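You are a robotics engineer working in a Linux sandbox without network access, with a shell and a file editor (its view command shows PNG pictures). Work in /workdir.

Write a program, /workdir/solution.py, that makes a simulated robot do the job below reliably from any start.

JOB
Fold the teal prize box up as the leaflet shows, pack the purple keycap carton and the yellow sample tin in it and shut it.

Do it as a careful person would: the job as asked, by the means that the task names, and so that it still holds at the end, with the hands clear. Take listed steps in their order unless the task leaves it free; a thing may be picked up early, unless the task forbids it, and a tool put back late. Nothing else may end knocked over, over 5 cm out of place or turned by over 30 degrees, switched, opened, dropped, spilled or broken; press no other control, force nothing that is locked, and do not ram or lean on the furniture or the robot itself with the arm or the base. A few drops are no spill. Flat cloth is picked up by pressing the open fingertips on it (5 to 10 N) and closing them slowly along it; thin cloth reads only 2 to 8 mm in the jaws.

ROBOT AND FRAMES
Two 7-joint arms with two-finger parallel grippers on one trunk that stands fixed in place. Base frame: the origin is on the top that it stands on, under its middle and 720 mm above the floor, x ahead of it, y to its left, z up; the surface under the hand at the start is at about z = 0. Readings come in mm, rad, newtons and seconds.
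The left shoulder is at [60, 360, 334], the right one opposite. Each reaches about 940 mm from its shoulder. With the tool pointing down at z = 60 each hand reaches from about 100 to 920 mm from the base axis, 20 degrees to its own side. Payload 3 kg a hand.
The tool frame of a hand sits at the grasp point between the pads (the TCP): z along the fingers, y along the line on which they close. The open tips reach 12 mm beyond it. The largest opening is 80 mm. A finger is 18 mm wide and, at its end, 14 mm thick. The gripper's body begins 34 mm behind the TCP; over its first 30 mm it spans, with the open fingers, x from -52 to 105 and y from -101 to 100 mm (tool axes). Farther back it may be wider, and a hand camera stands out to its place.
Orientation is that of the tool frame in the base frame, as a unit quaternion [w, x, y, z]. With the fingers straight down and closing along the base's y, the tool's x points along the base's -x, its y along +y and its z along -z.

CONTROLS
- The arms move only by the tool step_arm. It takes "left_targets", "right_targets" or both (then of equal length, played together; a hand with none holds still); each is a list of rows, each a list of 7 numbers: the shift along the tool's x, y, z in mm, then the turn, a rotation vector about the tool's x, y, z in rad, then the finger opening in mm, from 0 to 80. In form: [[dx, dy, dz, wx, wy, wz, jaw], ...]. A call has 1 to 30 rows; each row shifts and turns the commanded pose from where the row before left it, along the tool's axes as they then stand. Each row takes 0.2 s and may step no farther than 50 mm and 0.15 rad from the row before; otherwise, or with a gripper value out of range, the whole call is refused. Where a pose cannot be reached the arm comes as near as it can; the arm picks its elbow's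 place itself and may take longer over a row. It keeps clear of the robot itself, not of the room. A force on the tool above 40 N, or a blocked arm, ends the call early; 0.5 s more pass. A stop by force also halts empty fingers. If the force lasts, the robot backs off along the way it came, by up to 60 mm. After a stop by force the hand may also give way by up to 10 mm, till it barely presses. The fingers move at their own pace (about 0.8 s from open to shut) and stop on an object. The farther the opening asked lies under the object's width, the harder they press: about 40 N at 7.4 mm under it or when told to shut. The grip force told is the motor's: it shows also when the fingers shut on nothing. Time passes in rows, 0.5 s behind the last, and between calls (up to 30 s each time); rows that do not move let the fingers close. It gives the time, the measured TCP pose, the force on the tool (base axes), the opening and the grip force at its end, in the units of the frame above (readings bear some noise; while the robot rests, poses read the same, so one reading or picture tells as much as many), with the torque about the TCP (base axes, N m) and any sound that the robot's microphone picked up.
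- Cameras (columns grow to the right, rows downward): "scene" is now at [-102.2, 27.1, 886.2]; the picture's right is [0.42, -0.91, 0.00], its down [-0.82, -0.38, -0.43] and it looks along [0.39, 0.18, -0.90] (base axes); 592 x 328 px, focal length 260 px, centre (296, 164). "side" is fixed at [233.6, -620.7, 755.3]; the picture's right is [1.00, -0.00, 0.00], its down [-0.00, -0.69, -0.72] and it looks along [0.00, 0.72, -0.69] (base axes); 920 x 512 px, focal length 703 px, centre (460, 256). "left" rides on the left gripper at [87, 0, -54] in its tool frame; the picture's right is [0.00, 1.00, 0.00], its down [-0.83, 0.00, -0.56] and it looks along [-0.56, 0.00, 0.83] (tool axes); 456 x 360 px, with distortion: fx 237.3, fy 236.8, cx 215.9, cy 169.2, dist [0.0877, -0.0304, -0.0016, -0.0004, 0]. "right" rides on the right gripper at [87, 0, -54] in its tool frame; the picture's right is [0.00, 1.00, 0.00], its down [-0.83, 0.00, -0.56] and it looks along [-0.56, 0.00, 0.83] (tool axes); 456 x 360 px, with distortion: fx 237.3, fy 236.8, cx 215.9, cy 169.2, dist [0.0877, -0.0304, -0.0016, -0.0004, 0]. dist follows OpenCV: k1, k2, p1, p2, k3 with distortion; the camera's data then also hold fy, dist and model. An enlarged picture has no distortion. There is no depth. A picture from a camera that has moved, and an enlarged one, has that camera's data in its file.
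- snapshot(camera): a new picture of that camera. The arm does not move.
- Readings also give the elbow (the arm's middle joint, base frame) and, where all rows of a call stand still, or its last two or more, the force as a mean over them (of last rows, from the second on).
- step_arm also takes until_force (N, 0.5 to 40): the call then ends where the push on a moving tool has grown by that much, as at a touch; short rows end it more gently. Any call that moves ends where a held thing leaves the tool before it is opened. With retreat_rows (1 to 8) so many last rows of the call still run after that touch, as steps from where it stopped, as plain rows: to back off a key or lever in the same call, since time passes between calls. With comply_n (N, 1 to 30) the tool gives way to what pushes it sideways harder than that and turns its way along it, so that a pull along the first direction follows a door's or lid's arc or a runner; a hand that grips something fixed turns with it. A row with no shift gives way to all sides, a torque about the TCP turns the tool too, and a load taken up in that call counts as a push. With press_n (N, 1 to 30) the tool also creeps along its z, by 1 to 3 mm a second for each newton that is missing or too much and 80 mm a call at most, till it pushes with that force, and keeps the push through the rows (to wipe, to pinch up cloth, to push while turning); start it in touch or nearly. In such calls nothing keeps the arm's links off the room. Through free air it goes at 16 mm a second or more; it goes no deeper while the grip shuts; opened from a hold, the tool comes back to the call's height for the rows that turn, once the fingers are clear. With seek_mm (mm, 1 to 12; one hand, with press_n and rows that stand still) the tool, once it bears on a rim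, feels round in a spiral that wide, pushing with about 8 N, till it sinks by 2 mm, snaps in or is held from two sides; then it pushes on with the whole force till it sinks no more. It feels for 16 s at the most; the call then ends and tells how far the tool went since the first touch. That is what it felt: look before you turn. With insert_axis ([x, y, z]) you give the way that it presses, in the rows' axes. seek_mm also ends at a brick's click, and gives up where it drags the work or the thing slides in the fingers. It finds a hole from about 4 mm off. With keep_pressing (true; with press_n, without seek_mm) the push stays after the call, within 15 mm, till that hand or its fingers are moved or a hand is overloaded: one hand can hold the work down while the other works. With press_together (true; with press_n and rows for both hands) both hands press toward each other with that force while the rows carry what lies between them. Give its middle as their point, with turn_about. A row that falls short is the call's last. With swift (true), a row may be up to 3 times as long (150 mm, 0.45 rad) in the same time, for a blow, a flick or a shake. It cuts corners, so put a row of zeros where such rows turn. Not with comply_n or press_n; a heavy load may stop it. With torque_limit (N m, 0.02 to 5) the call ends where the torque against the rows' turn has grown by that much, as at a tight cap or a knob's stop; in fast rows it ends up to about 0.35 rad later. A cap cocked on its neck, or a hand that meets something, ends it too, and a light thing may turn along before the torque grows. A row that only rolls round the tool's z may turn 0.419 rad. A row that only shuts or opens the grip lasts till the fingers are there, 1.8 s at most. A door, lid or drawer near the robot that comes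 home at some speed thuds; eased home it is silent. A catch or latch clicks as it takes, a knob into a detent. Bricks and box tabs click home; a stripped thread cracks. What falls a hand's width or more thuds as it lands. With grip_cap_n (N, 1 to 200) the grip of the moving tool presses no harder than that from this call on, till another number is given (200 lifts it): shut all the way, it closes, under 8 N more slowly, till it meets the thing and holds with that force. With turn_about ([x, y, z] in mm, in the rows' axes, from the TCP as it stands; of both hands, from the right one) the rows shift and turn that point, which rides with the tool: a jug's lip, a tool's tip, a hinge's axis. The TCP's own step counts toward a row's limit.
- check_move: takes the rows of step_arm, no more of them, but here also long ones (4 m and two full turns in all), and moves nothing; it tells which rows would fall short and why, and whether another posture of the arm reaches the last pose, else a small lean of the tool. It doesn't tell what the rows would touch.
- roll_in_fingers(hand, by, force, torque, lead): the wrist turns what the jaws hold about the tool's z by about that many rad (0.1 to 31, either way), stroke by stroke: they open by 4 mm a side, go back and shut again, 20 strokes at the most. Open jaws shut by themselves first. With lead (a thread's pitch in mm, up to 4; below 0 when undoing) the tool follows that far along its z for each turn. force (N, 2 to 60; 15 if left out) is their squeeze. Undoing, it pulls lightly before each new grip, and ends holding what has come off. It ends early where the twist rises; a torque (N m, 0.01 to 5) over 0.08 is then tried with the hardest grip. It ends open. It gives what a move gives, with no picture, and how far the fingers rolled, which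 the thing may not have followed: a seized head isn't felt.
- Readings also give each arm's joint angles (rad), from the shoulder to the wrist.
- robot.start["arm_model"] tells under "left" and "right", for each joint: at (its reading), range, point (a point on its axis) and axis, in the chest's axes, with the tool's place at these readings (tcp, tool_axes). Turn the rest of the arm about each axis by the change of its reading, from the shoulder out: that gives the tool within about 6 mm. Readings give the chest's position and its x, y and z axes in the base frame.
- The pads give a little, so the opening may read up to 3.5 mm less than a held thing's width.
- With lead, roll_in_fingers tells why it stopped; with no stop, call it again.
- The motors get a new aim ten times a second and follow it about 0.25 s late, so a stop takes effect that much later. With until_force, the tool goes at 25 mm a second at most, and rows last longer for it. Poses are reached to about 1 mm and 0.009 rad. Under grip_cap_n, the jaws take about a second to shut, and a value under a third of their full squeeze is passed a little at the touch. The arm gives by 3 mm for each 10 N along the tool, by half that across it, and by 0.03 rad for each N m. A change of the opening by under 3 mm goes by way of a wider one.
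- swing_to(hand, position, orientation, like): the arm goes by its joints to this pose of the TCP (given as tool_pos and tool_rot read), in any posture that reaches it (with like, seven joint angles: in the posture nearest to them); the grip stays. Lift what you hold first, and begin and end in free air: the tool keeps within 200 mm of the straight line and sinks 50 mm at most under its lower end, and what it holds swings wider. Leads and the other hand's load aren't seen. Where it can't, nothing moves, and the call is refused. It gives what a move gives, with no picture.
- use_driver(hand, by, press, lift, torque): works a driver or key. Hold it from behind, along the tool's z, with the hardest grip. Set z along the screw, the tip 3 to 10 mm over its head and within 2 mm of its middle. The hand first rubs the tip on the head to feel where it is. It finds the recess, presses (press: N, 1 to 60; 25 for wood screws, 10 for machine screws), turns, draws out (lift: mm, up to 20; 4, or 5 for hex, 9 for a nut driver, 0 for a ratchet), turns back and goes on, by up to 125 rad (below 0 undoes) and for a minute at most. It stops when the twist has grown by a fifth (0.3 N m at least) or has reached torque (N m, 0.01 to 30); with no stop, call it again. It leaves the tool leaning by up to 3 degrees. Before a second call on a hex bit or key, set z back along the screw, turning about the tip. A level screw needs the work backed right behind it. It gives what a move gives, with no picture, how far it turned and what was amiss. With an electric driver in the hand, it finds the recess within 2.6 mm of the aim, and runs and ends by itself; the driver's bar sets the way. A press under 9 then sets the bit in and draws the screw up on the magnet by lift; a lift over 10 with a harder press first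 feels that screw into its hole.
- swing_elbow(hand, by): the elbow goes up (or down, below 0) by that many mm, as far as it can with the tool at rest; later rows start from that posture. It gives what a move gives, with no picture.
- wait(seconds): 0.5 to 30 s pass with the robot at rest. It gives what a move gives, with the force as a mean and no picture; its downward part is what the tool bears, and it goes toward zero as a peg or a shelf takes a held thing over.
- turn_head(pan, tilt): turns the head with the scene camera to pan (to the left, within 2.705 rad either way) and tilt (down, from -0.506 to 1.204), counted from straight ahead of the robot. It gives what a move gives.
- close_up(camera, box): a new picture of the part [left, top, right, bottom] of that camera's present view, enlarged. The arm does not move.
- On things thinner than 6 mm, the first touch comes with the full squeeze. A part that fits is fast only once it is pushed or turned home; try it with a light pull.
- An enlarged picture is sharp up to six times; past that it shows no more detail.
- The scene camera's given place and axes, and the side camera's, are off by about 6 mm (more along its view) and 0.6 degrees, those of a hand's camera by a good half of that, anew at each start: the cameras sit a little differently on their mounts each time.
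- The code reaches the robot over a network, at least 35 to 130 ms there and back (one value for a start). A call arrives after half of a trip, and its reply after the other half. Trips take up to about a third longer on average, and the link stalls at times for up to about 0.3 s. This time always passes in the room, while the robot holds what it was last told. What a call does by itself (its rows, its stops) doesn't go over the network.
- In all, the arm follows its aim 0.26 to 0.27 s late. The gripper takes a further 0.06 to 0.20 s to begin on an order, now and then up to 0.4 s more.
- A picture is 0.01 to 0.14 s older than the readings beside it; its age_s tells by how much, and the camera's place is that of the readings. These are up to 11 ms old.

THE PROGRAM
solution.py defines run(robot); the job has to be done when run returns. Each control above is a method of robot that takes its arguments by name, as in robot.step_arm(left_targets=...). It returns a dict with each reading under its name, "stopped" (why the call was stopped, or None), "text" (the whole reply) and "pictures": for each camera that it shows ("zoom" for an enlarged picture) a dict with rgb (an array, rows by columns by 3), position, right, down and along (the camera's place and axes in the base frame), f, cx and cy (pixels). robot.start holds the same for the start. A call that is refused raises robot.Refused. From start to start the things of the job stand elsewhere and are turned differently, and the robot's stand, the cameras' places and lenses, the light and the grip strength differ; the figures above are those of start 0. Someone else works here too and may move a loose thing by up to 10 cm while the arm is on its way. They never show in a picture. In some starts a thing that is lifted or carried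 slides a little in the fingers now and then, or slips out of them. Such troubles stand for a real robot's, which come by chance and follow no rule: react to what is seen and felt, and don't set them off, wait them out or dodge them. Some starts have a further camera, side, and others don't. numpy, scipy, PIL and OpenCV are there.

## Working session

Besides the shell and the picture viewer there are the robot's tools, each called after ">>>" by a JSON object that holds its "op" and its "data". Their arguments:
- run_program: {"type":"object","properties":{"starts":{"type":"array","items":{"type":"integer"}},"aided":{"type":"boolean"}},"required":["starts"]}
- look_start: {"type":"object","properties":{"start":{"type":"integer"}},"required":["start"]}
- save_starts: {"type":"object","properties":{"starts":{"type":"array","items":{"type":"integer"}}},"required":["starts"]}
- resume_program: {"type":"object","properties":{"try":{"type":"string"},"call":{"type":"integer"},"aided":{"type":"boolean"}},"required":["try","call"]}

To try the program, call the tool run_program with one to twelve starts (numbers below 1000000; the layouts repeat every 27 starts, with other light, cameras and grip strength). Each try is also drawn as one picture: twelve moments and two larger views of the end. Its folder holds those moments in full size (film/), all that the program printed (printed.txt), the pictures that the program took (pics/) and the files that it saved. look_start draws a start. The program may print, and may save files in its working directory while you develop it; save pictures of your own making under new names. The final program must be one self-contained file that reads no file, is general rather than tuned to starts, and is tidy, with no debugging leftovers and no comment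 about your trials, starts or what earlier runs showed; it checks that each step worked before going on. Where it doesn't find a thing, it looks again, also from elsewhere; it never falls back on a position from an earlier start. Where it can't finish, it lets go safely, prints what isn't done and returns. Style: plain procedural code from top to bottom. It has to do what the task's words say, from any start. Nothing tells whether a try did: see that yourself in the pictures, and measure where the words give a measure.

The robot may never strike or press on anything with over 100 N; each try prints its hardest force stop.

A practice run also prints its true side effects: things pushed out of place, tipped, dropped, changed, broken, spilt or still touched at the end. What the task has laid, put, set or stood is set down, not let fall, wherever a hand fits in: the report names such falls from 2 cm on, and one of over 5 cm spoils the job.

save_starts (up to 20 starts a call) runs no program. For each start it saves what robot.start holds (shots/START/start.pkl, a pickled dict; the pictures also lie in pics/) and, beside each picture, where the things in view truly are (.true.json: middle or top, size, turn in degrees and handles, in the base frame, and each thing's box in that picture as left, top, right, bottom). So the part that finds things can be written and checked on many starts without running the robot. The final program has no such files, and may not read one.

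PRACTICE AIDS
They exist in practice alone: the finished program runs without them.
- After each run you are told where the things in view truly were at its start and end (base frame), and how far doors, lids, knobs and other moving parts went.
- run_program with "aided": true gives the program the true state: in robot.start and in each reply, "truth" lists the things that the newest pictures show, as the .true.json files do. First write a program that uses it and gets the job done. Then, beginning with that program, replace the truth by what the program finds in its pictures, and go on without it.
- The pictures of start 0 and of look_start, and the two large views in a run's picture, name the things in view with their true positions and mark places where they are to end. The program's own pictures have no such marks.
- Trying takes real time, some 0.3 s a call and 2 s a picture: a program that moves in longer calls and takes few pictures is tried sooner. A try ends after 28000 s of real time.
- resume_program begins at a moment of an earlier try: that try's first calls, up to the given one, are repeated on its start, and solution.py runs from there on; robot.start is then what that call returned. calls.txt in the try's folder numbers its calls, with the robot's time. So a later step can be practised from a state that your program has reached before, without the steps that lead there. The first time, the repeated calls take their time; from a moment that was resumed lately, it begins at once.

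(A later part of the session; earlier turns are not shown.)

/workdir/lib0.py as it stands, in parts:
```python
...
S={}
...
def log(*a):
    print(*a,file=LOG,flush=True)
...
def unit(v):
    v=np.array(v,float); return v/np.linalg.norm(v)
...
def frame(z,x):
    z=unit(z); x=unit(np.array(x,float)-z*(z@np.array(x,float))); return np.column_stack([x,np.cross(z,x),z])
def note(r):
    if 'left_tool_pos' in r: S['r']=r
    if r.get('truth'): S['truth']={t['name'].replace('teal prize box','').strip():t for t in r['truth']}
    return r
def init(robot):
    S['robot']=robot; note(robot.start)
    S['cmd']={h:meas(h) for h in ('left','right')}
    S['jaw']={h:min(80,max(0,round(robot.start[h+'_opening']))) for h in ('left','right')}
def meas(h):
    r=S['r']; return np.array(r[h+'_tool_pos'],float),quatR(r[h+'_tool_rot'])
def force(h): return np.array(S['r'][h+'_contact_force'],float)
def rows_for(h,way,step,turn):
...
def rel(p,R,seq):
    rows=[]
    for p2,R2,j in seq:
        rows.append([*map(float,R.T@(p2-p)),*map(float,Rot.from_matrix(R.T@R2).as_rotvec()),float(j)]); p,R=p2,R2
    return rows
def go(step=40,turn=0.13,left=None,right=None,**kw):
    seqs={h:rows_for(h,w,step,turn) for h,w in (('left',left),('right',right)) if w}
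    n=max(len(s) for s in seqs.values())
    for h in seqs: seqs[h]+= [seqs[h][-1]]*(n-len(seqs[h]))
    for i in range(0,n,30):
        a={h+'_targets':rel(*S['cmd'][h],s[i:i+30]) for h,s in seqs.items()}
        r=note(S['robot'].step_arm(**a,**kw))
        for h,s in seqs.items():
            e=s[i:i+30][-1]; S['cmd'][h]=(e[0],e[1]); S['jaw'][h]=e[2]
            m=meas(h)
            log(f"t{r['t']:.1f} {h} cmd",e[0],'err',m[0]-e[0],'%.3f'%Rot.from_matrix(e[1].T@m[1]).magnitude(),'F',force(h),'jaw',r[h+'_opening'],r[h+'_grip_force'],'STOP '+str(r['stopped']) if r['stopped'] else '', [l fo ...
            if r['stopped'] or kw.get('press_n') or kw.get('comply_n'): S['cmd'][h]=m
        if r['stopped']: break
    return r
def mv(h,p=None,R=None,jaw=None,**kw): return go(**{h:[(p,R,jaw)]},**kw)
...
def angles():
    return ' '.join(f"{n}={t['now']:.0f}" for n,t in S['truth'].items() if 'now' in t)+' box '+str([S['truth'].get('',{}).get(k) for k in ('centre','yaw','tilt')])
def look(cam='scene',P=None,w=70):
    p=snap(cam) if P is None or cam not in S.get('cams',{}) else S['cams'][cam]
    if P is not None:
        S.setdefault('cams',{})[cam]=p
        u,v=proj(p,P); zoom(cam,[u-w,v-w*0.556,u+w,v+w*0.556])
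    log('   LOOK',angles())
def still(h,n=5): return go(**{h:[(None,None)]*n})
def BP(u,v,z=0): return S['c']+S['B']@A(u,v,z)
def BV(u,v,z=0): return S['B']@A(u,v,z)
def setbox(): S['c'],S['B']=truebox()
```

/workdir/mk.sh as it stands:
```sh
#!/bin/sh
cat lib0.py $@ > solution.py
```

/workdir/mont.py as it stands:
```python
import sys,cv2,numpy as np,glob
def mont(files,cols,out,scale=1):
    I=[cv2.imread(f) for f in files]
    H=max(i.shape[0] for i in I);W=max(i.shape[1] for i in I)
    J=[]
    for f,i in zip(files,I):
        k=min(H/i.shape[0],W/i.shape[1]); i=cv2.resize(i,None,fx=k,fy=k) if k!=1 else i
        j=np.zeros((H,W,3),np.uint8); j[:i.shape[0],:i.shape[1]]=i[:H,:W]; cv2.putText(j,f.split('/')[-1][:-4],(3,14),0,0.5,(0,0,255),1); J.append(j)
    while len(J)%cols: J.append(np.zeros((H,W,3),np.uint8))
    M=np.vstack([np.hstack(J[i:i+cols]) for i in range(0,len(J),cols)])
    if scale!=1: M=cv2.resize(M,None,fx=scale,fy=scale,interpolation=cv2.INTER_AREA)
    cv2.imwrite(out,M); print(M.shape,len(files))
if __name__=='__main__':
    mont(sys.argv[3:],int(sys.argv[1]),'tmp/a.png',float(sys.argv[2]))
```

```bash
cd /workdir; cut -c1-200 runs/009_start24/log.txt | grep -v -E "^(left_|right_|chest|head)" | head -40; python3 mont.py 2 0.6 runs/009_start24/pics/*zoom.png
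```

```text
[ 815.5 -348.5  690.8]
t3.5 left cmd [240.5 127.3 300. ] err [ 0.1 -0.3 -1.3] 0.004 F [-0.1  0.5  0.3] jaw 0.0 24.5  
t3.5 right cmd [ 196.3 -112.   300. ] err [ 0.6 -1.6 -0.5] 0.003 F [-0.4  0.8  0.7] jaw 0.1 25.0  
t4.7 left cmd [239.8  87.3  25. ] err [  1.6  29.5 194.6] 0.005 F [-0.7 -0.3 -0.2] jaw 0.0 24.4  
t4.7 right cmd [ 196.3 -112.    30. ] err [  3.2   2.1 223.5] 0.004 F [ 0.   1.  -0.3] jaw 0.1 25.1  
t5.9 right cmd [ 196.3 -112.     0. ] err [  3.8   3.5 249.5] 0.012 F [-0.1 -0.2  1.1] jaw 0.1 24.9  
t7.5 right cmd [ 196.3 -112.     0. ] err [  3.8   3.5 249.5] 0.012 F [-0.2 -0.3  0.3] jaw 0.1 25.4  
t10.7 left cmd [239.8  87.3   0. ] err [  0.1  29.1 197.9] 0.003 F [-0.1 -0.1 -0.3] jaw 0.0 24.4  
t12.2 left cmd [239.8  87.3   0. ] err [  0.1  29.1 197.9] 0.003 F [-0.5  0.7  0.7] jaw 0.0 24.1  
t13.4 right cmd [ 196.3 -112.     0. ] err [  4.1   7.2 240.9] 0.012 F [-0.5  0.3 -0.5] jaw 0.1 25.2  
t: 13.4
right hand out of reach, approached as far as the arm can: row 3 (row 3: joint 2, 4 at its end (1 is at the shoulder); short by 0.0 mm and 0.0 rad)
right joints allow a turn about the tool's z of: [3.491, -2.094]
t15.0 left cmd [239.8  87.3 198.9] err [ -0.9  27.1 198.5] 0.004 F [0.  0.8 0.4] jaw 0.0 24.0  
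t16.6 left cmd [239.8  87.3 198.9] err [ -0.8  27.1 198.3] 0.003 F [-0.4  0.5 -1.1] jaw 0.0 24.2  
t21.2 left cmd [239.4  67.3 198.9] err [  0.4  28.9 196.6] 0.003 F [ 0.  -0.2  0.5] jaw 0.0 24.2  
t22.8 left cmd [239.4  67.3 198.9] err [  0.4  29.  196.6] 0.003 F [-0.1 -0.3  0. ] jaw 0.0 24.1  
contact [-169.    39.9  395.5]
   LOOK right side=-0 back wall=0 front wall=-0 right back ear=0 right front ear=-0 wall top=0 left side=-0 inner wall=0 left back ear=0 left front ear=-0 lid=0 right lid wing=0 box [[197.0, -72.0, 2.
t29.4 left cmd [239.6  75.6 257.8] err [  0.7  30.  198. ] 0.003 F [ 0.4  0.3 -0.2] jaw 0.0 24.3  
t36.0 left cmd [239.7  84.  316.7] err [ -0.7  29.9 199.2] 0.003 F [ 0.4 -0.1  0.3] jaw 0.0 24.5  
t42.6 left cmd [239.9  92.3 375.6] err [  0.3  30.  200.3] 0.003 F [-0.7  0.   0.2] jaw 0.0 24.2  
t45.6 left cmd [239.9  95.7 399.2] err [  0.4  31.4 201.7] 0.003 F [0.3 0.3 0.5] jaw 0.0 24.6  
t47.0 left cmd [239.9  95.7 399.2] err [  0.3  31.4 201.7] 0.003 F [-0.7 -0.1  0.9] jaw 0.0 24.5  
t48.0 left cmd [239.9  95.3 402.9] err [  0.2  30.5 201.1] 0.003 F [-0.1  0.2  0.7] jaw 0.0 24.3  
t49.4 left cmd [239.9  95.3 402.9] err [  0.2  30.6 201.1] 0.003 F [-0.3 -0.6 -0.6] jaw 0.0 24.2  
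t50.3 left cmd [239.9  94.6 406.5] err [ -0.1  30.2 200.5] 0.003 F [ 0.1  0.  -0.3] jaw 0.0 24.6  
t51.7 left cmd [239.9  94.6 406.5] err [ -0.1  30.2 200.5] 0.003 F [ 0.7 -0.6  0.4] jaw 0.0 24.6  
t52.7 left cmd [239.9  93.7 410.1] err [ -0.8  30.1 200.1] 0.003 F [ 0.4  0.4 -0.4] jaw 0.0 24.5  
t54.1 left cmd [239.9  93.7 410.1] err [ -0.7  30.1 200.1] 0.003 F [ 0.5 -0.8  0.1] jaw 0.0 24.3  
t55.1 left cmd [239.9  92.6 413.6] err [  0.1  30.2 199.8] 0.003 F [-0.2  0.   0.2] jaw 0.0 24.2  
t56.5 left cmd [239.9  92.6 413.6] err [  0.1  30.2 199.6] 0.003 F [-0.2  0.  -0.1] jaw 0.0 24.5  
t57.6 left cmd [239.9  91.2 417.1] err [  0.6  31.5 199.8] 0.003 F [-0.2 -0.6 -0.1] jaw 0.0 24.2  
t59.0 left cmd [239.9  91.2 417.1] err [  0.5  31.5 199.8] 0.003 F [ 0.  -0.1 -0.2] jaw 0.0 24.1  
t60.0 left cmd [239.8  89.6 420.4] err [ -0.5  31.7 201.1] 0.003 F [-0.4  0.2  0.2] jaw 0.0 24.1  
t61.4 left cmd [239.8  89.6 420.4] err [ -0.5  31.7 201. ] 0.003 F [0.7 0.3 0.6] jaw 0.0 24.6  
   LOOK right side=-0 back wall=0 front wall=-0 right back ear=0 right front ear=-0 wall top=0 left side=-0 inner wall=0 left back ear=0 left front ear=-0 lid=0 right lid wing=0 box [[197.0, -72.0, 2.
t68.0 left cmd [239.6  74.9 332.9] err [ -0.5  30.9 202.7] 0.003 F [-0.5 -0.5  0.2] jaw 0.0 24.3  
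t74.6 left cmd [239.3  60.2 245.4] err [ -1.1  30.1 202.3] 0.003 F [-0.1  0.3  0.1] jaw 0.0 24.1  
t76.4 left cmd [239.3  57.3 227.9] err [ -0.6  29.8 202. ] 0.004 F [-0.6 -0.1  0. ] jaw 0.0 23.8  
(922, 1104, 3) 5
```

View /workdir/tmp/a.png

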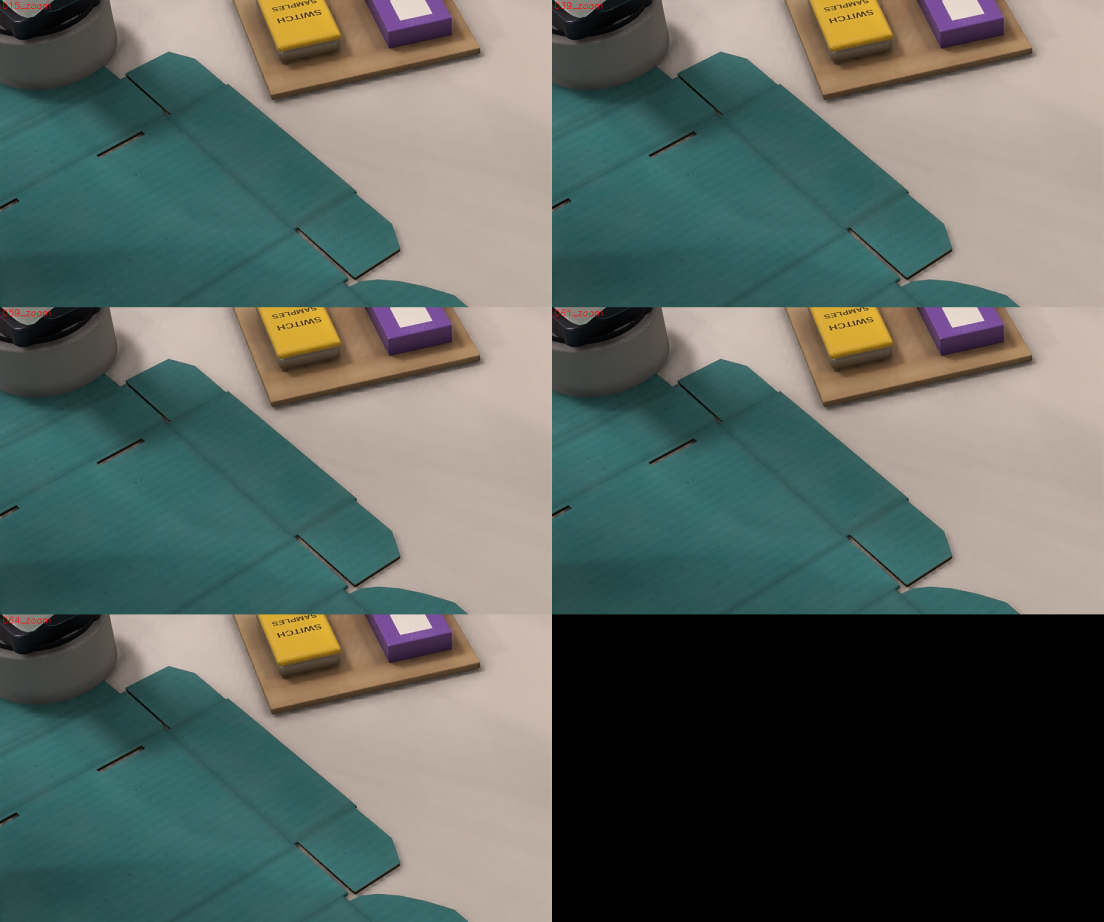

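```bash
cd /workdir; grep -E "joint|elbow|tool_" runs/009_start24/log.txt | head; cat > kin.py <<'E'
import numpy as np, pickle
from scipy.spatial.transform import Rotation as Rot
np.set_printoptions(precision=2, suppress=True, linewidth=200)
def fk(m,q):
    R=np.eye(3); t=np.zeros(3); P=[];Ax=[]
    for a,p,q0,qq in zip(m['axis'],m['point'],m['at'],q):
        a=np.array(a)/np.linalg.norm(a); p=np.array(p)
        P.append(R@p+t); Ax.append(R@a)
        Ri=Rot.from_rotvec(a*(qq-q0)).as_matrix()
        t=R@(p-Ri@p)+t; R=R@Ri
    z=np.array([0,0,334.])
    return R@np.array(m['tcp'])+t+z, R@np.array(m['tool_axes']).T, np.array(P)+z, np.array(Ax)
if __name__=='__main__':
    d=pickle.load(open('shots/0/start.pkl','rb'))
    for h in ('left','right'):
        p,R,P,Ax=fk(d['arm_model'][h],np.zeros(7)); print(h,p,R,P,Ax,sep='\n')
E
python3 kin.py
```

```text
left_tool_pos: [239.9, 116.4, 197.9]
left_tool_rot: [0.001, 0.713, 0.701, 0.001]
left_joint angles: [0.606, -0.585, 0.414, 2.986, 0.339, 0.728, -0.888]
left_elbow: [-51.0, 394.3, 638.6]
right_tool_pos: [200.4, -104.8, 240.9]
right_tool_rot: [0.114, -0.692, 0.704, 0.115]
right_joint angles: [-0.047, -1.709, 1.101, 3.035, 1.445, 1.73, -1.449]
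right_elbow: [-254.7, -271.2, 329.3]
right hand out of reach, approached as far as the arm can: row 3 (row 3: joint 2, 4 at its end (1 is at the shoulder); short by 0.0 mm and 0.0 rad)
right joints allow a turn about the tool's z of: [3.491, -2.094]
left
[ -28.    360.03 1241.06]
[[ 1. -0. -0.]
 [ 0.  1.  0.]
 [ 0. -0.  1.]]
[[  60.    360.    334.  ]
 [  60.    360.    334.  ]
 [  60.    359.99  650.03]
 [ 142.49  359.97  650.03]
 [  59.93  359.94 1034.06]
 [  59.93  359.94 1034.06]
 [ -27.99  360.03 1141.06]]
[[ 0.  0. -1.]
 [-0.  1.  0.]
 [-0.  0. -1.]
 [-0.  1. -0.]
 [ 0.  0. -1.]
 [-0.  1. -0.]
 [ 0. -0. -1.]]
right
[ -28.07 -359.97 1241.  ]
[[ 1. -0. -0.]
 [ 0.  1.  0.]
 [ 0. -0.  1.]]
[[  60.   -360.    334.  ]
 [  60.   -360.    334.  ]
 [  59.98 -360.02  650.  ]
 [ 142.5  -360.02  650.04]
 [  59.9  -359.97 1034.  ]
 [  59.9  -359.97 1034.  ]
 [ -28.06 -359.97 1141.  ]]
[[ 0.  0.  1.]
 [ 0.  1.  0.]
 [-0.  0.  1.]
 [ 0.  1. -0.]
 [-0.  0.  1.]
 [-0.  1. -0.]
 [-0.  0.  1.]]
```

```bash
cd /workdir; python3 - <<'E'
s=open('lib0.py').read()
s=s.replace("""            if r['stopped'] or kw""","""            if 'out of reach' in r['text'] or 'short' in r['text']: log('  !!',[l for l in r['text'].split('\\n') if 'reach' in l or 'short' in l]); S['cmd'][h]=m
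            if r['stopped'] or kw""")
s=s.replace("""' '.join(f"{n}={t['now']:.0f}" for n,t in S['truth'].items() if 'now' in t)""","""' '.join(f"{''.join(w[0] for w in n.split()).upper()}={t['now']:.0f}" for n,t in sorted(S['truth'].items()) if 'now' in t and abs(t['now'])>0.4)""")
s=s.replace("""log(f"t{r['t']:.1f} {h} cmd",e[0],'err',m[0]-e[0],'%.3f'%Rot.from_matrix(e[1].T@m[1]).magnitude(),'F',force(h),'jaw',r[h+'_opening'],r[h+'_grip_force'],""","""Bt=S.get('B',np.eye(3)).T
            if not kw.get('quiet') and not S.get('quiet'): log(f"t{r['t']:.0f} {h[0]}",Bt@(m[0]-S.get('c',0)),'e',Bt@(m[0]-e[0]),'%.3f'%Rot.from_matrix(e[1].T@m[1]).magnitude(),'F',Bt@force(h),'j',r[h+'_opening'],""")
s=s.replace("def still(h,n=5): return go(**{h:[(None,None)]*n})","""def still(h,n=5): return go(**{h:[(None,None)]*n})
def mvs(h,p=None,R=None,jaw=None,n=4,**kw): return go(**{h:[(p,R,jaw)]+[(None,None)]*n},**kw)""")
open('lib0.py','w').write(s)
E
cat > exp.py <<'E'
def run(robot):
    init(robot); setbox()
    S['cams']={'side':robot.start['pictures']['side'],'scene':robot.start['pictures']['scene']}
    Rr=frame(BV(-0.3,0,-1),BV(1,0,0))
    Rl=frame([0,0,-1],BV(-1,0,0))
    go(right=[(BP(50,200,200),Rr,0)],left=[(BP(-200,140,200),Rl,0)])
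    go(right=[(BP(30,100,25),Rr,0)],left=[(BP(-160,50,20),Rl,0)])
    mv('right',BP(30,100,0),step=2,until_force=3); still('right')
    mv('left',BP(-160,50,0),step=2,until_force=3); still('left')
    z0=meas('left')[0][2]
    go(right=[(None,None)]*6,press_n=15,keep_pressing=True); log(S['r']['text'])
    mvs('left',BP(-160,50,z0+1.0))
    mv('left',BP(-140,50,z0+1.0),step=1,until_force=4); still('left')
    p=S['B'].T@(meas('left')[0]-S['c']); log('contact',p)
    look('side',BP(-120,20,20),100)
    for k in range(1,8):
        a=np.radians(k*4)
        mvs('left',BP(p[0]+53*(1-np.cos(a))+0.5,50,p[2]+53*np.sin(a)),step=2)
    look('side',BP(-120,20,20),100)
    for x in (-130,-120,-110,-100,-90,-80):
        mvs('left',BP(x,50,z0+30),step=3,n=6)
    look('side',BP(-120,20,20),100)
    mv('left',BP(-160,50,z0+30),step=10)
    look('side',BP(-120,20,20),100)
    robot.wait(seconds=10)
    look('side',BP(-120,20,20),100)
E
./mk.sh exp.py
cat > last.sh <<'E'
#!/bin/sh
ls -d runs/* | tail -${1:-1} | head -1
E
chmod +x last.sh
```

```text
(no output)
```

>>> {"op": "run_program", "data": {"starts": [24], "aided": true}}

```text
start 24: the program ran to its end; ended at 59 s after 30 calls; force stops 1, the hardest at 40 N; side effects: prize box back is still touched; picture: runs/010_start24/film.png
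truly, at the start (base frame, mm): teal prize box middle [197.0, -72.0, 2.0], turned -91.0 degrees; purple keycap carton middle [146.0, 222.0, 16.0], turned -114.0 degrees; teal prize box inside top [198.0, -72.0, 3.0], turned -91.0 degrees; yellow sample tin middle [114.0, 147.0, 16.0], turned -114.0 degrees; leaflet middle [620.0, -65.0, 133.0], turned -90.0 degrees; orange t-shirt middle [358.0, 368.0, 28.0]; teal prize box lid flap middle [491.0, -77.0, 2.0], turned to -0.0 degrees (shut 90.0, open 0.0); teal prize box left lid wing middle [403.0, 30.0, 2.0], turned to 0.0 degrees (shut 90.0, open 0.0); teal prize box lid middle [398.0, -75.0, 2.0], turned to 0.0 degrees (shut 90.0, open 0.0); teal prize box left back ear middle [301.0, 42.0, 2.0], turned to 0.0 degrees (shut 90.0, open 0.0); teal prize box right lid wing middle [399.0, -181.0, 2.0], turned to 0.0 degrees (shut 90.0, open 0.0); teal prize box back wall middle [300.0, -74.0, 2.0], turned to 0.0 degrees (shut 90.0, open 0.0); teal prize box right back ear middle [297.0, -189.0, 2.0], turned to 0.0 degrees (shut 90.0, open 0.0)
truly, at the end (base frame, mm): teal prize box middle [197.0, -71.0, 2.0], turned -91.0 degrees; purple keycap carton middle [146.0, 222.0, 16.0], turned -114.0 degrees; teal prize box inside top [199.0, -71.0, 3.0], turned -91.0 degrees; yellow sample tin middle [114.0, 147.0, 16.0], turned -114.0 degrees; teal prize box back wall middle [300.0, -73.0, 2.0], turned to 0.0 degrees (shut 90.0, open 0.0); teal prize box left side middle [199.0, 45.0, 2.0], turned to 0.2 degrees (shut 90.0, open 0.0); teal prize box left back ear middle [302.0, 43.0, 2.0], turned to 0.0 degrees (shut 90.0, open 0.0); teal prize box right back ear middle [297.0, -189.0, 2.0], turned to 0.0 degrees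 (shut 90.0, open 0.0); teal prize box lid middle [398.0, -75.0, 2.0], turned to 0.0 degrees (shut 90.0, open 0.0); teal prize box right lid wing middle [399.0, -180.0, 2.0], turned to 0.1 degrees (shut 90.0, open 0.0); teal prize box right side middle [195.0, -187.0, 2.0], turned to 0.0 degrees (shut 90.0, open 0.0); teal prize box left front ear middle [97.0, 47.0, 2.0], turned to -0.0 degrees (shut 90.0, open 0.0); teal prize box left lid wing middle [403.0, 30.0, 2.0], turned to 0.0 degrees (shut 90.0, open 0.0); prizes board middle [119.0, 190.0, 4.0], turned -114.0 degrees; teal prize box lid flap middle [491.0, -77.0, 2.0], turned to -0.0 degrees (shut 90.0, open 0.0); teal prize box front wall middle [94.0, -69.0, 2.0], turned to -0.0 degrees (shut 90.0, open 0.0)
truly, parts that move: teal prize box lid flap turns from 90 (shut) to 0 (open) degrees: -0 at the start, -0 to -0 on the way, -0 at the end; teal prize box left lid wing turns from 90 (shut) to 0 (open) degrees: 0 at the start, 0 to 0 on the way, 0 at the end; teal prize box lid turns from 90 (shut) to 0 (open) degrees: 0 at the start, 0 to 0 on the way, 0 at the end; teal prize box left back ear turns from 90 (shut) to 0 (open) degrees: 0 at the start, 0 to 0 on the way, 0 at the end; teal prize box right lid wing turns from 90 (shut) to 0 (open) degrees: 0 at the start, 0 to 0.1 on the way, 0.1 at the end; teal prize box back wall turns from 90 (shut) to 0 (open) degrees: 0 at the start, 0 to 0 on the way, 0 at the end; teal prize box right back ear turns from 90 (shut) to 0 (open) degrees: 0 at the start, 0 to 0 on the way, 0 at the end; teal prize box left side turns from 90 (shut) to 0 (open) degrees: -0 at the start, -0 to 0.3 on the way, 0.2 at the end
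```

```bash
cd /workdir; d=$(./last.sh); cut -c1-200 $d/log.txt | grep -v -E "^(left_|right_|chest|head)" | head -50; python3 mont.py 3 0.5 $d/pics/*zoom.png
```

```text
t3 l [-199.5  140.8  199. ] e [ 0.5  0.8 -1. ] 0.002 F [-0.5  0.1  0.4] j 0.0  
t3 r [ 51.1 200.5 200.1] e [1.1 0.5 0.1] 0.007 F [-0.9 -0.5  0.7] j 0.1  
t5 l [-159.4   48.8   19.9] e [ 0.6 -1.2 -0.1] 0.003 F [ 0.3 -0.8 -0.2] j 0.0  
t5 r [ 29.5 101.5  24.5] e [-0.5  1.5 -0.5] 0.004 F [-0.5  0.4 -0.7] j 0.1  
t7 r [ 30.  100.3  17.2] e [-0.   0.3 17.2] 0.004 F [ 0.3 -0.3  1.4] j 0.1 STOP stopped in row 6 (right hand): the force on the tool changed by as much as was asked; the commanded pose now lies on the
t8 r [ 29.9 100.4  17.2] e [-0.1  0.1  0. ] 0.002 F [ 0.6 -0.1  0.5] j 0.1  
t10 l [-160.1   49.5   12.3] e [-0.1 -0.5 12.3] 0.003 F [ 0.2 -1.1 -0.4] j 2.4 STOP stopped in row 6 (left hand): the force on the tool passed its limit at 40 N (the readings are from after the stop);
t12 l [-160.1   49.6   12.4] e [-0.   0.1  0.1] 0.000 F [-1.   0.9  0.1] j 0.1  
t14 r [ 29.8 100.4  16.8] e [-0.2  0.1 -0.4] 0.003 F [ 3.4 -2.2 16.5] j 0.1  
t: 13.5
right joints allow a turn about the tool's z of: [5.76, -1.047]
stops so far: 1, the hardest at 40 N
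t15 l [-161.    49.6   13.8] e [-1.  -0.4  0.4] 0.000 F [-0.6  0.4  0.3] j 0.1  
t18 l [-151.6   50.9   13.4] e [-11.6   0.9   0. ] 0.000 F [-0.5 -0.   0.1] j 0.1 STOP stopped in row 12 (left hand): the force on the tool changed by as much as was asked; the commanded pose now lies
t20 l [-151.6   50.8   13.3] e [ 0.  -0.1 -0.1] 0.000 F [-0.4  0.8 -0.2] j 0.1  
contact [-151.6   50.8   13.3]
   LOOK  box [[197.0, -71.0, 2.0], -91.0, 0]
t21 l [-150.7   49.8   16.5] e [ 0.3 -0.2 -0.5] 0.000 F [-0.6  0.1  1. ] j 0.1  
t23 l [-151.    49.7   21.1] e [-0.4 -0.3  0.4] 0.000 F [ 0.6 -0.3  0.8] j 0.1  
t25 l [-149.5   49.5   24.3] e [ 0.5 -0.5 -0. ] 0.000 F [ 0.  -0.4  0.3] j 0.1  
t27 l [-149.7   49.4   27.5] e [-0.6 -0.6 -0.4] 0.000 F [-0.3  0.3  0.5] j 0.1  
t28 l [-148.1   49.8   31.3] e [-0.2 -0.2 -0.1] 0.000 F [0.1 0.3 0.2] j 0.1  
t30 l [-147.    50.4   34.9] e [-0.5  0.4  0. ] 0.000 F [-0.3 -0.5 -0.3] j 0.1  
t32 l [-145.3   49.8   38.5] e [-0.4 -0.2  0.3] 0.000 F [-0.7  0.4  0.1] j 0.1  
   LOOK  box [[197.0, -71.0, 2.0], -91.0, 0]
t35 l [-130.2   48.9   41.2] e [-0.2 -1.1 -1.2] 0.000 F [ 0.8 -0.2  0.6] j 0.1  
t38 l [-119.3   49.9   42.3] e [ 0.7 -0.1 -0.1] 0.000 F [ 0.1 -0.2 -0.3] j 0.1  
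t40 l [-110.    50.1   43.2] e [0.  0.1 0.8] 0.000 F [ 0.7 -0.1  0. ] j 0.1  
t43 l [-99.8  49.7  43.1] e [ 0.2 -0.3  0.7] 0.000 F [ 0.2 -0.7 -0.1] j 0.1  
t46 l [-90.2  49.   43. ] e [-0.2 -1.   0.6] 0.000 F [ 0.4 -0.1  0.5] j 0.1  
t46 l [-90.2  49.   43. ] e [-10.2  -1.    0.6] 0.000 F [ 0.5  1.  -0.6] j 0.1  
  !! ['left hand out of reach, approached as far as the arm can: row 1 (row 1: the arm would meet the other arm; short by 4.0 mm and 0.0 rad)']
   LOOK  box [[197.0, -71.0, 2.0], -91.0, 0]
t48 l [-161.    50.6   42.8] e [-1.   0.6  0.4] 0.002 F [-0.   0.1 -0.5] j 0.1  
   LOOK  box [[197.0, -71.0, 2.0], -91.0, 0]
   LOOK  box [[197.0, -71.0, 2.0], -91.0, 0]
(512, 1380, 3) 5
```

View /workdir/tmp/a.png

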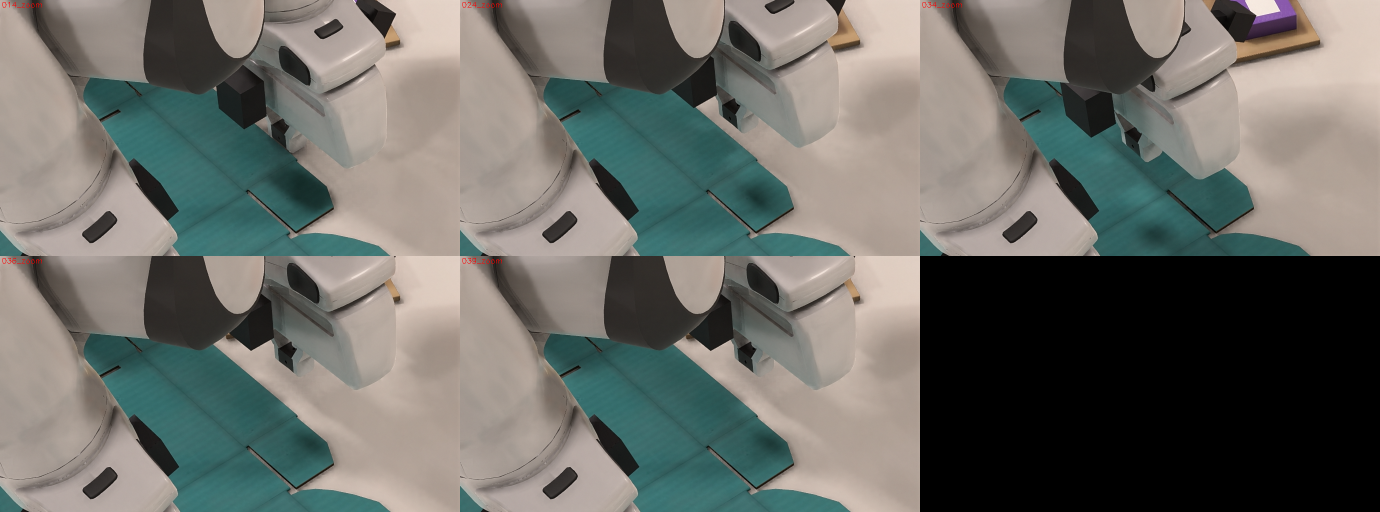

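```bash
cd /workdir; python3 - <<'E'
s=open('lib0.py').read()
s=s.replace("""def note(r):
""","""FULL=open('full.txt','w')
def note(r):
    print(r['text'],'\\n',file=FULL,flush=True)
""")
s=s.replace("'STOP '+str(r['stopped'])","'STOP '+str(r['stopped'])[11:85]")
open('lib0.py','w').write(s)
E
cat > exp.py <<'E'
def run(robot):
    init(robot); setbox()
    S['cams']={'side':robot.start['pictures']['side'],'scene':robot.start['pictures']['scene']}
    Rr=frame(BV(-0.4,0,-1),BV(1,0,0))
    Rl=frame([0,0,-1],BV(-1,0,0))
    go(right=[(BP(60,200,200),Rr,0)],left=[(BP(-200,140,200),Rl,0)])
    go(right=[(BP(70,95,22),Rr,0)],left=[(BP(-160,30,17),Rl,0)])
    mv('right',BP(70,95,0),step=1,until_force=3)
    mv('left',BP(-160,30,0),step=0.7,until_force=2)
    z0=meas('left')[0][2]
    go(right=[(None,None)]*6,press_n=25,keep_pressing=True)
    mvs('left',BP(-160,30,z0+0.5))
    u0=-151.6+3
    mvs('left',BP(u0,30,z0+0.5),step=1.5)
    for k in range(1,10):
        a=np.radians(k*5)
        mvs('left',BP(u0+53*(1-np.cos(a)),30,z0+0.5+53*np.sin(a)),step=2)
        if k in (3,9): look('scene',BP(-120,20,20),50)
    for x in (-125,-115,-105,-95,-85):
        mvs('left',BP(x,30,z0+34),step=3,n=6)
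    look('scene',BP(-120,20,20),50)
    mv('left',BP(-160,30,z0+34),step=10)
    look('scene',BP(-120,20,20),50)
    robot.wait(seconds=10)
    look('scene',BP(-120,20,20),50)
E
./mk.sh exp.py
```

```text
(no output)
```

>>> {"op": "run_program", "data": {"starts": [24], "aided": true}}

```text
start 24: the program ran to its end; ended at 60 s after 28 calls; force stops 0; side effects: prize box back is still touched; picture: runs/011_start24/film.png
truly, at the start (base frame, mm): teal prize box middle [197.0, -72.0, 2.0], turned -91.0 degrees; purple keycap carton middle [146.0, 222.0, 16.0], turned -114.0 degrees; teal prize box inside top [198.0, -72.0, 3.0], turned -91.0 degrees; yellow sample tin middle [114.0, 147.0, 16.0], turned -114.0 degrees; leaflet middle [620.0, -65.0, 133.0], turned -90.0 degrees; orange t-shirt middle [358.0, 368.0, 28.0]; teal prize box lid flap middle [491.0, -77.0, 2.0], turned to -0.0 degrees (shut 90.0, open 0.0); teal prize box left lid wing middle [403.0, 30.0, 2.0], turned to 0.0 degrees (shut 90.0, open 0.0); teal prize box lid middle [398.0, -75.0, 2.0], turned to 0.0 degrees (shut 90.0, open 0.0); teal prize box left back ear middle [301.0, 42.0, 2.0], turned to 0.0 degrees (shut 90.0, open 0.0); teal prize box right lid wing middle [399.0, -181.0, 2.0], turned to 0.0 degrees (shut 90.0, open 0.0); teal prize box back wall middle [300.0, -74.0, 2.0], turned to 0.0 degrees (shut 90.0, open 0.0); teal prize box right back ear middle [297.0, -189.0, 2.0], turned to 0.0 degrees (shut 90.0, open 0.0)
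truly, at the end (base frame, mm): teal prize box middle [197.0, -71.0, 2.0], turned -91.0 degrees; purple keycap carton middle [146.0, 222.0, 16.0], turned -114.0 degrees; teal prize box inside top [199.0, -71.0, 3.0], turned -91.0 degrees; yellow sample tin middle [114.0, 147.0, 16.0], turned -114.0 degrees; teal prize box right back ear middle [297.0, -189.0, 2.0], turned to 0.6 degrees (shut 90.0, open 0.0); teal prize box left side middle [199.0, 45.0, 2.0], turned to 1.0 degrees (shut 90.0, open 0.0); teal prize box back wall middle [300.0, -73.0, 1.0], turned to 0.1 degrees (shut 90.0, open 0.0); teal prize box left back ear middle [301.0, 43.0, 2.0], turned to 0.3 degrees (shut 90.0, open 0.0); teal prize box right side middle [195.0, -187.0, 2.0], turned to 0.1 degrees (shut 90.0, open 0.0); teal prize box right lid wing middle [400.0, -180.0, 2.0], turned to 0.2 degrees (shut 90.0, open 0.0); teal prize box lid middle [398.0, -74.0, 2.0], turned to 0.0 degrees (shut 90.0, open 0.0); teal prize box left front ear middle [96.0, 47.0, 2.0], turned to -0.0 degrees (shut 90.0, open 0.0); prizes board middle [119.0, 190.0, 4.0], turned -114.0 degrees; teal prize box left lid wing middle [403.0, 31.0, 2.0], turned to -0.0 degrees (shut 90.0, open 0.0); teal prize box right front ear middle [92.0, -185.0, 2.0], turned to -0.0 degrees (shut 90.0, open 0.0); teal prize box front wall middle [94.0, -69.0, 2.0], turned to -0.0 degrees (shut 90.0, open 0.0)
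truly, parts that move: teal prize box lid flap turns from 90 (shut) to 0 (open) degrees: -0 at the start, -0 to -0 on the way, -0 at the end; teal prize box left lid wing turns from 90 (shut) to 0 (open) degrees: 0 at the start, 0 to 0 on the way, -0 at the end; teal prize box lid turns from 90 (shut) to 0 (open) degrees: 0 at the start, 0 to 0 on the way, 0 at the end; teal prize box left back ear turns from 90 (shut) to 0 (open) degrees: 0 at the start, 0 to 0.3 on the way, 0.3 at the end; teal prize box right lid wing turns from 90 (shut) to 0 (open) degrees: 0 at the start, 0 to 0.2 on the way, 0.2 at the end; teal prize box back wall turns from 90 (shut) to 0 (open) degrees: 0 at the start, 0 to 0.4 on the way, 0.1 at the end; teal prize box right back ear turns from 90 (shut) to 0 (open) degrees: 0 at the start, 0 to 0.6 on the way, 0.6 at the end; teal prize box left side turns from 90 (shut) to 0 (open) degrees: -0 at the start, -0 to 3.4 on the way, 1 at the end
```

```bash
cd /workdir; d=$(./last.sh); cut -c1-200 $d/log.txt | head -50; python3 mont.py 3 0.8 $d/pics/*zoom.png
```

```text
t4 l [-199.4  140.6  199.1] e [ 0.6  0.6 -0.9] 0.002 F [-0.7 -0.   0.4] j 0.0  
t4 r [ 61.  201.  200.1] e [1.  1.  0.1] 0.004 F [-1.  -0.4  0.8] j 0.1  
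t5 l [-160.    29.2   17. ] e [-0.  -0.8  0. ] 0.004 F [ 0.4 -0.4 -0.2] j 0.0  
t5 r [69.3 97.  21.4] e [-0.7  2.  -0.6] 0.007 F [0.2 0.2 1. ] j 0.1  
t7 r [70.4 94.8 18. ] e [ 0.4 -0.2 18. ] 0.005 F [-0.2 -0.3  0. ] j 0.1 STOP row 6 (right hand): the force on the tool changed by as much as was asked; 
t10 l [-158.6   29.    12.5] e [ 1.4 -1.  12.5] 0.006 F [0.1 1.  0. ] j 0.0 STOP row 9 (left hand): the force on the tool changed by as much as was asked;  
t11 r [70.3 94.8 17.3] e [-0.1 -0.  -0.7] 0.006 F [ 6.6 -3.  23.8] j 0.1  
t13 l [-161.2   29.4   12.3] e [-1.2 -0.6 -0.7] 0.000 F [-0.2  0.3  1. ] j 0.0  
t16 l [-151.6   31.1   12.5] e [-3.   1.1 -0.5] 0.003 F [-6.   1.1  1.1] j 0.0  
t18 l [-151.3   30.    16.6] e [-2.9 -0.  -1. ] 0.006 F [-4.6  0.  -0.2] j 0.0  
t20 l [-148.5   30.5   21.5] e [-0.7  0.5 -0.7] 0.000 F [ 0.1  0.  -0.3] j 0.0  
t22 l [-149.    30.5   27. ] e [-2.2  0.5  0.3] 0.000 F [ 0.9 -0.2  0.6] j 0.0  
   LOOK LS=1 RBE=1 box [[196.0, -72.0, 2.0], -91.0, 0]
t24 l [-146.7   29.9   30.5] e [-1.3 -0.1 -0.6] 0.000 F [ 0.  -0.2 -0.8] j 0.0  
t26 l [-145.7   30.5   35.4] e [-2.   0.5  0. ] 0.000 F [-0.4 -0.2  0.3] j 0.0  
t28 l [-143.2   29.9   39.5] e [-1.7 -0.1  0. ] 0.000 F [ 0.6  0.4 -0.5] j 0.0  
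t30 l [-140.7   30.7   43.1] e [-1.6  0.7 -0.3] 0.000 F [-0.6  1.1 -0.6] j 0.0  
t32 l [-138.4   30.2   47.2] e [-2.2  0.2  0.1] 0.003 F [-0.7  0.4  0.1] j 0.0  
t34 l [-135.6   30.4   50.5] e [-2.5  0.4  0. ] 0.000 F [-0.2 -0.3  0.3] j 0.0  
   LOOK LS=1 RBE=1 box [[197.0, -71.0, 2.0], -91.0, 0]
t36 l [-126.8   30.8   46.2] e [-1.8  0.8 -0.3] 0.001 F [-0.5  0.2 -0.8] j 0.0  
t39 l [-117.3   29.6   46.2] e [-2.3 -0.4 -0.3] 0.000 F [0.2 0.1 0.1] j 0.0  
t42 l [-106.6   30.8   46.7] e [-1.6  0.8  0.2] 0.000 F [-0.9 -0.1 -0.1] j 0.0  
t44 l [-96.3  30.6  46.6] e [-1.3  0.6  0.1] 0.001 F [-0.   0.4  0.2] j 0.0  
t47 l [-86.6  30.4  46.9] e [-1.6  0.4  0.4] 0.000 F [-0.6  0.3 -0.2] j 0.0  
   LOOK LS=1 RBE=1 box [[197.0, -71.0, 2.0], -91.0, 0]
t49 l [-162.5   29.1   46.7] e [-2.5 -0.9  0.2] 0.001 F [-0.6 -0.1 -0.1] j 0.0  
   LOOK LS=1 RBE=1 box [[197.0, -71.0, 2.0], -91.0, 0]
   LOOK LS=1 RBE=1 box [[197.0, -71.0, 2.0], -91.0, 0]
(525, 1421, 3) 5
```

View /workdir/tmp/a.png

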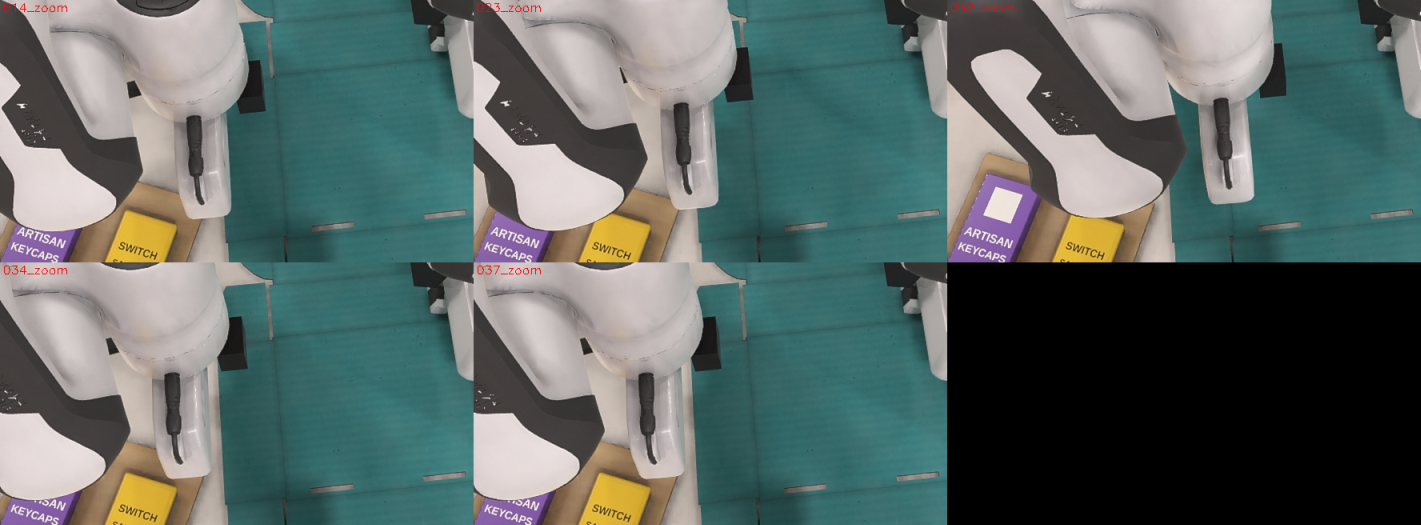

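```bash
cd /workdir; cat runs/01[01]*/full.txt | grep -v -E "^(left_|right_|chest|head|t:|$)" | sed -E 's/[0-9.-]+/N/g' | sort | uniq -c | sort -rn | cut -c1-400 | head -20; grep -E "joint angles|^t:" runs/011*/full.txt | head -12
```

```text
     20 left joints allow a turn about the tool's z of: [N, N]
      5 N times; it has an f, cx and cy of its own 
      4 right joints allow a turn about the tool's z of: [N, N]
      1 stopped in row N (right hand): the force on the tool changed by as much as was asked; the commanded pose now lies on the row's line, as far along as the tool got 
      1 stopped in row N (left hand): the force on the tool changed by as much as was asked; the commanded pose now lies on the row's line, as far along as the tool got 
t: 0.0
left_joint angles: [-0.305, -0.339, -0.002, 2.527, 0.0, 0.953, -0.307]
right_joint angles: [0.595, 0.182, 0.08, 1.876, -0.016, 1.084, 0.682]
t: 3.5
left_joint angles: [0.445, -0.333, 0.276, 2.806, 0.147, 0.66, -0.997]
right_joint angles: [0.716, -0.255, -0.173, 2.789, 0.637, 0.475, -1.562]
t: 5.2
left_joint angles: [0.941, 0.309, -0.082, 2.864, -0.63, -0.042, -0.093]
right_joint angles: [0.99, 0.283, -0.161, 2.735, 2.108, 0.333, -2.8]
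t: 7.0
left_joint angles: [0.939, 0.311, -0.082, 2.864, -0.632, -0.044, -0.094]
right_joint angles: [0.991, 0.297, -0.162, 2.733, 2.124, 0.342, -2.815]
```

```bash
cd /workdir; python3 - <<'E'
s=open('lib0.py').read()
i=s.index("def go("); j=s.index("def mv(")
s=s[:i]+'''import re
def go(step=40,turn=0.13,left=None,right=None,quiet=False,**kw):
    seqs={h:rows_for(h,w,step,turn) for h,w in (('left',left),('right',right)) if w}
    n=max(len(s) for s in seqs.values())
    for h in seqs: seqs[h]+= [seqs[h][-1]]*(n-len(seqs[h]))
    for i in range(0,n,30):
        a={h+'_targets':rel(*S['cmd'][h],s[i:i+30]) for h,s in seqs.items()}
        r=note(S['robot'].step_arm(**a,**kw))
        short=[l for l in r['text'].split('\\n') if 'out of reach' in l]
        for h,s in seqs.items():
            path=[S['cmd'][h]]+s[i:i+30]
            e=path[-1]; m=meas(h); S['jaw'][h]=e[2]
            k=re.search(r'row (\\d+)',str(r['stopped'])+' '.join(short))
            if k:
                k=int(k.group(1)); a0,a1=path[max(k-1,0)],path[min(k,len(path)-1)]
                d=a1[0]-a0[0]
                e=(a0[0]+d*((m[0]-a0[0])@d)/(d@d) if d@d>1e-6 else a0[0], a1[1] if np.allclose(a0[1],a1[1]) else m[1])
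                if short or 'line' not in str(r['stopped']): e=m
            elif kw.get('comply_n'): e=m
            elif kw.get('press_n'):
                z=e[1]@unit(kw.get('insert_axis',[0,0,1])); e=(e[0]+z*((m[0]-e[0])@z),e[1])
            S['cmd'][h]=(e[0],e[1])
            Bt=S.get('B',np.eye(3)).T
            extra=[l[:150] for l in r['text'].split('\\n') if l and not l.startswith(('left_','right_','chest','head','t:','stopped','left joints','right joints'))]
            if not quiet or extra or r['stopped']: log(f"t{r['t']:.0f} {h[0]}",Bt@(m[0]-S.get('c',0)),'e',Bt@(m[0]-e[0]),'%.3f'%Rot.from_matrix(e[1].T@m[1]).magnitude(),'F',Bt@force(h),'j',r[h+'_opening'],'STOP '+str(r['stopped'])[11:85] if r['stopped'] else '',extra or '')
        if r['stopped'] or short: break
    return r
'''+s[j:]
open('lib0.py','w').write(s)
E
cat > exp.py <<'E'
def run(robot):
    init(robot); setbox()
    S['cams']={'side':robot.start['pictures']['side'],'scene':robot.start['pictures']['scene']}
    Rr=frame(BV(-0.4,0,-1),BV(1,0,0))
    Rl=frame([0,0,-1],BV(-1,0,0))
    go(right=[(BP(60,200,200),Rr,0)],left=[(BP(-200,140,200),Rl,0)])
    go(right=[(BP(70,95,22),Rr,0)],left=[(BP(-160,30,17),Rl,0)])
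    mv('right',BP(70,95,0),step=1,until_force=3)
    mv('left',BP(-160,30,0),step=0.7,until_force=2)
    z0=S['cmd']['left'][0][2]
    go(right=[(None,None)]*6,press_n=28,keep_pressing=True)
    for pre,dz,st in ((6,-0.5,3),(9,-0.5,3),(6,-0.5,8)):
        mvs('left',BP(-160,30,z0+4))
        mvs('left',BP(-160,30,z0+dz),step=1)
        u0=-151.6+pre
        mvs('left',BP(u0,30,z0+dz),step=1.5)
        way=[(BP(u0+53*(1-np.cos(a)),30,z0+dz+53*np.sin(a)),None) for a in np.radians(np.arange(st,31,st))]
        go(left=way+[(None,None)]*3)
        look('scene',BP(-120,20,20),50)
        if S['truth']['left side']['now']>15: break
        mv('left',BP(-160,30,z0+30))
    Rl2=frame(BV(0.4,0,-1),BV(-1,0,0))
    mv('left',BP(-165,30,z0+25),step=10)
    look('scene',BP(-120,20,20),50)
    robot.wait(seconds=10)
    look('scene',BP(-120,20,20),50)
E
./mk.sh exp.py
```

```text
(no output)
```

>>> {"op": "run_program", "data": {"starts": [24], "aided": true}}

```text
start 24: the program ran to its end; ended at 35 s after 14 calls; force stops 0; side effects: prize box back is still touched; picture: runs/012_start24/film.png
truly, at the start (base frame, mm): teal prize box middle [197.0, -72.0, 2.0], turned -91.0 degrees; purple keycap carton middle [146.0, 222.0, 16.0], turned -114.0 degrees; teal prize box inside top [198.0, -72.0, 3.0], turned -91.0 degrees; yellow sample tin middle [114.0, 147.0, 16.0], turned -114.0 degrees; leaflet middle [620.0, -65.0, 133.0], turned -90.0 degrees; orange t-shirt middle [358.0, 368.0, 28.0]; teal prize box lid flap middle [491.0, -77.0, 2.0], turned to -0.0 degrees (shut 90.0, open 0.0); teal prize box left lid wing middle [403.0, 30.0, 2.0], turned to 0.0 degrees (shut 90.0, open 0.0); teal prize box lid middle [398.0, -75.0, 2.0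], turned to 0.0 degrees (shut 90.0, open 0.0); teal prize box left back ear middle [301.0, 42.0, 2.0], turned to 0.0 degrees (shut 90.0, open 0.0); teal prize box right lid wing middle [399.0, -181.0, 2.0], turned to 0.0 degrees (shut 90.0, open 0.0); teal prize box back wall middle [300.0, -74.0, 2.0], turned to 0.0 degrees (shut 90.0, open 0.0); teal prize box right back ear middle [297.0, -189.0, 2.0], turned to 0.0 degrees (shut 90.0, open 0.0)
truly, at the end (base frame, mm): teal prize box middle [196.0, -73.0, 2.0], turned -90.0 degrees; purple keycap carton middle [146.0, 222.0, 16.0], turned -114.0 degrees; teal prize box inside top [198.0, -73.0, 3.0], turned -90.0 degrees; yellow sample tin middle [114.0, 147.0, 16.0], turned -114.0 degrees; teal prize box right back ear middle [298.0, -190.0, 2.0], turned to 1.3 degrees (shut 90.0, open 0.0); teal prize box left side middle [197.0, 43.0, 5.0], turned to 7.3 degrees (shut 90.0, open 0.0); teal prize box back wall middle [300.0, -74.0, 1.0], turned to 0.1 degrees (shut 90.0, open 0.0); teal prize box left back ear middle [299.0, 42.0, 5.0], turned to 0.1 degrees (shut 90.0, open 0.0); teal prize box right side middle [196.0, -190.0, 2.0], turned to 0.1 degrees (shut 90.0, open 0.0); teal prize box right lid wing middle [400.0, -180.0, 2.0], turned to 0.2 degrees (shut 90.0, open 0.0); teal prize box lid middle [398.0, -74.0, 2.0], turned to 0.0 degrees (shut 90.0, open 0.0); teal prize box left front ear middle [94.0, 43.0, 5.0], turned to -0.0 degrees (shut 90.0, open 0.0); prizes board middle [119.0, 190.0, 4.0], turned -114.0 degrees; teal prize box left lid wing middle [401.0, 31.0, 2.0], turned to -0.0 degrees (shut 90.0, open 0.0); teal prize box right front ear middle [93.0, -189.0, 2.0], turned to -0.0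 degrees (shut 90.0, open 0.0); teal prize box front wall middle [93.0, -73.0, 2.0], turned to -0.0 degrees (shut 90.0, open 0.0)
truly, parts that move: teal prize box lid flap turns from 90 (shut) to 0 (open) degrees: -0 at the start, -0 to -0 on the way, -0 at the end; teal prize box left lid wing turns from 90 (shut) to 0 (open) degrees: 0 at the start, 0 to 0 on the way, -0 at the end; teal prize box lid turns from 90 (shut) to 0 (open) degrees: 0 at the start, 0 to 0 on the way, 0 at the end; teal prize box left back ear turns from 90 (shut) to 0 (open) degrees: 0 at the start, 0 to 0.1 on the way, 0.1 at the end; teal prize box right lid wing turns from 90 (shut) to 0 (open) degrees: 0 at the start, 0 to 0.2 on the way, 0.2 at the end; teal prize box back wall turns from 90 (shut) to 0 (open) degrees: 0 at the start, 0 to 0.1 on the way, 0.1 at the end; teal prize box right back ear turns from 90 (shut) to 0 (open) degrees: 0 at the start, 0 to 1.3 on the way, 1.3 at the end; teal prize box left side turns from 90 (shut) to 0 (open) degrees: -0 at the start, -0 to 25.7 on the way, 7.3 at the end
```

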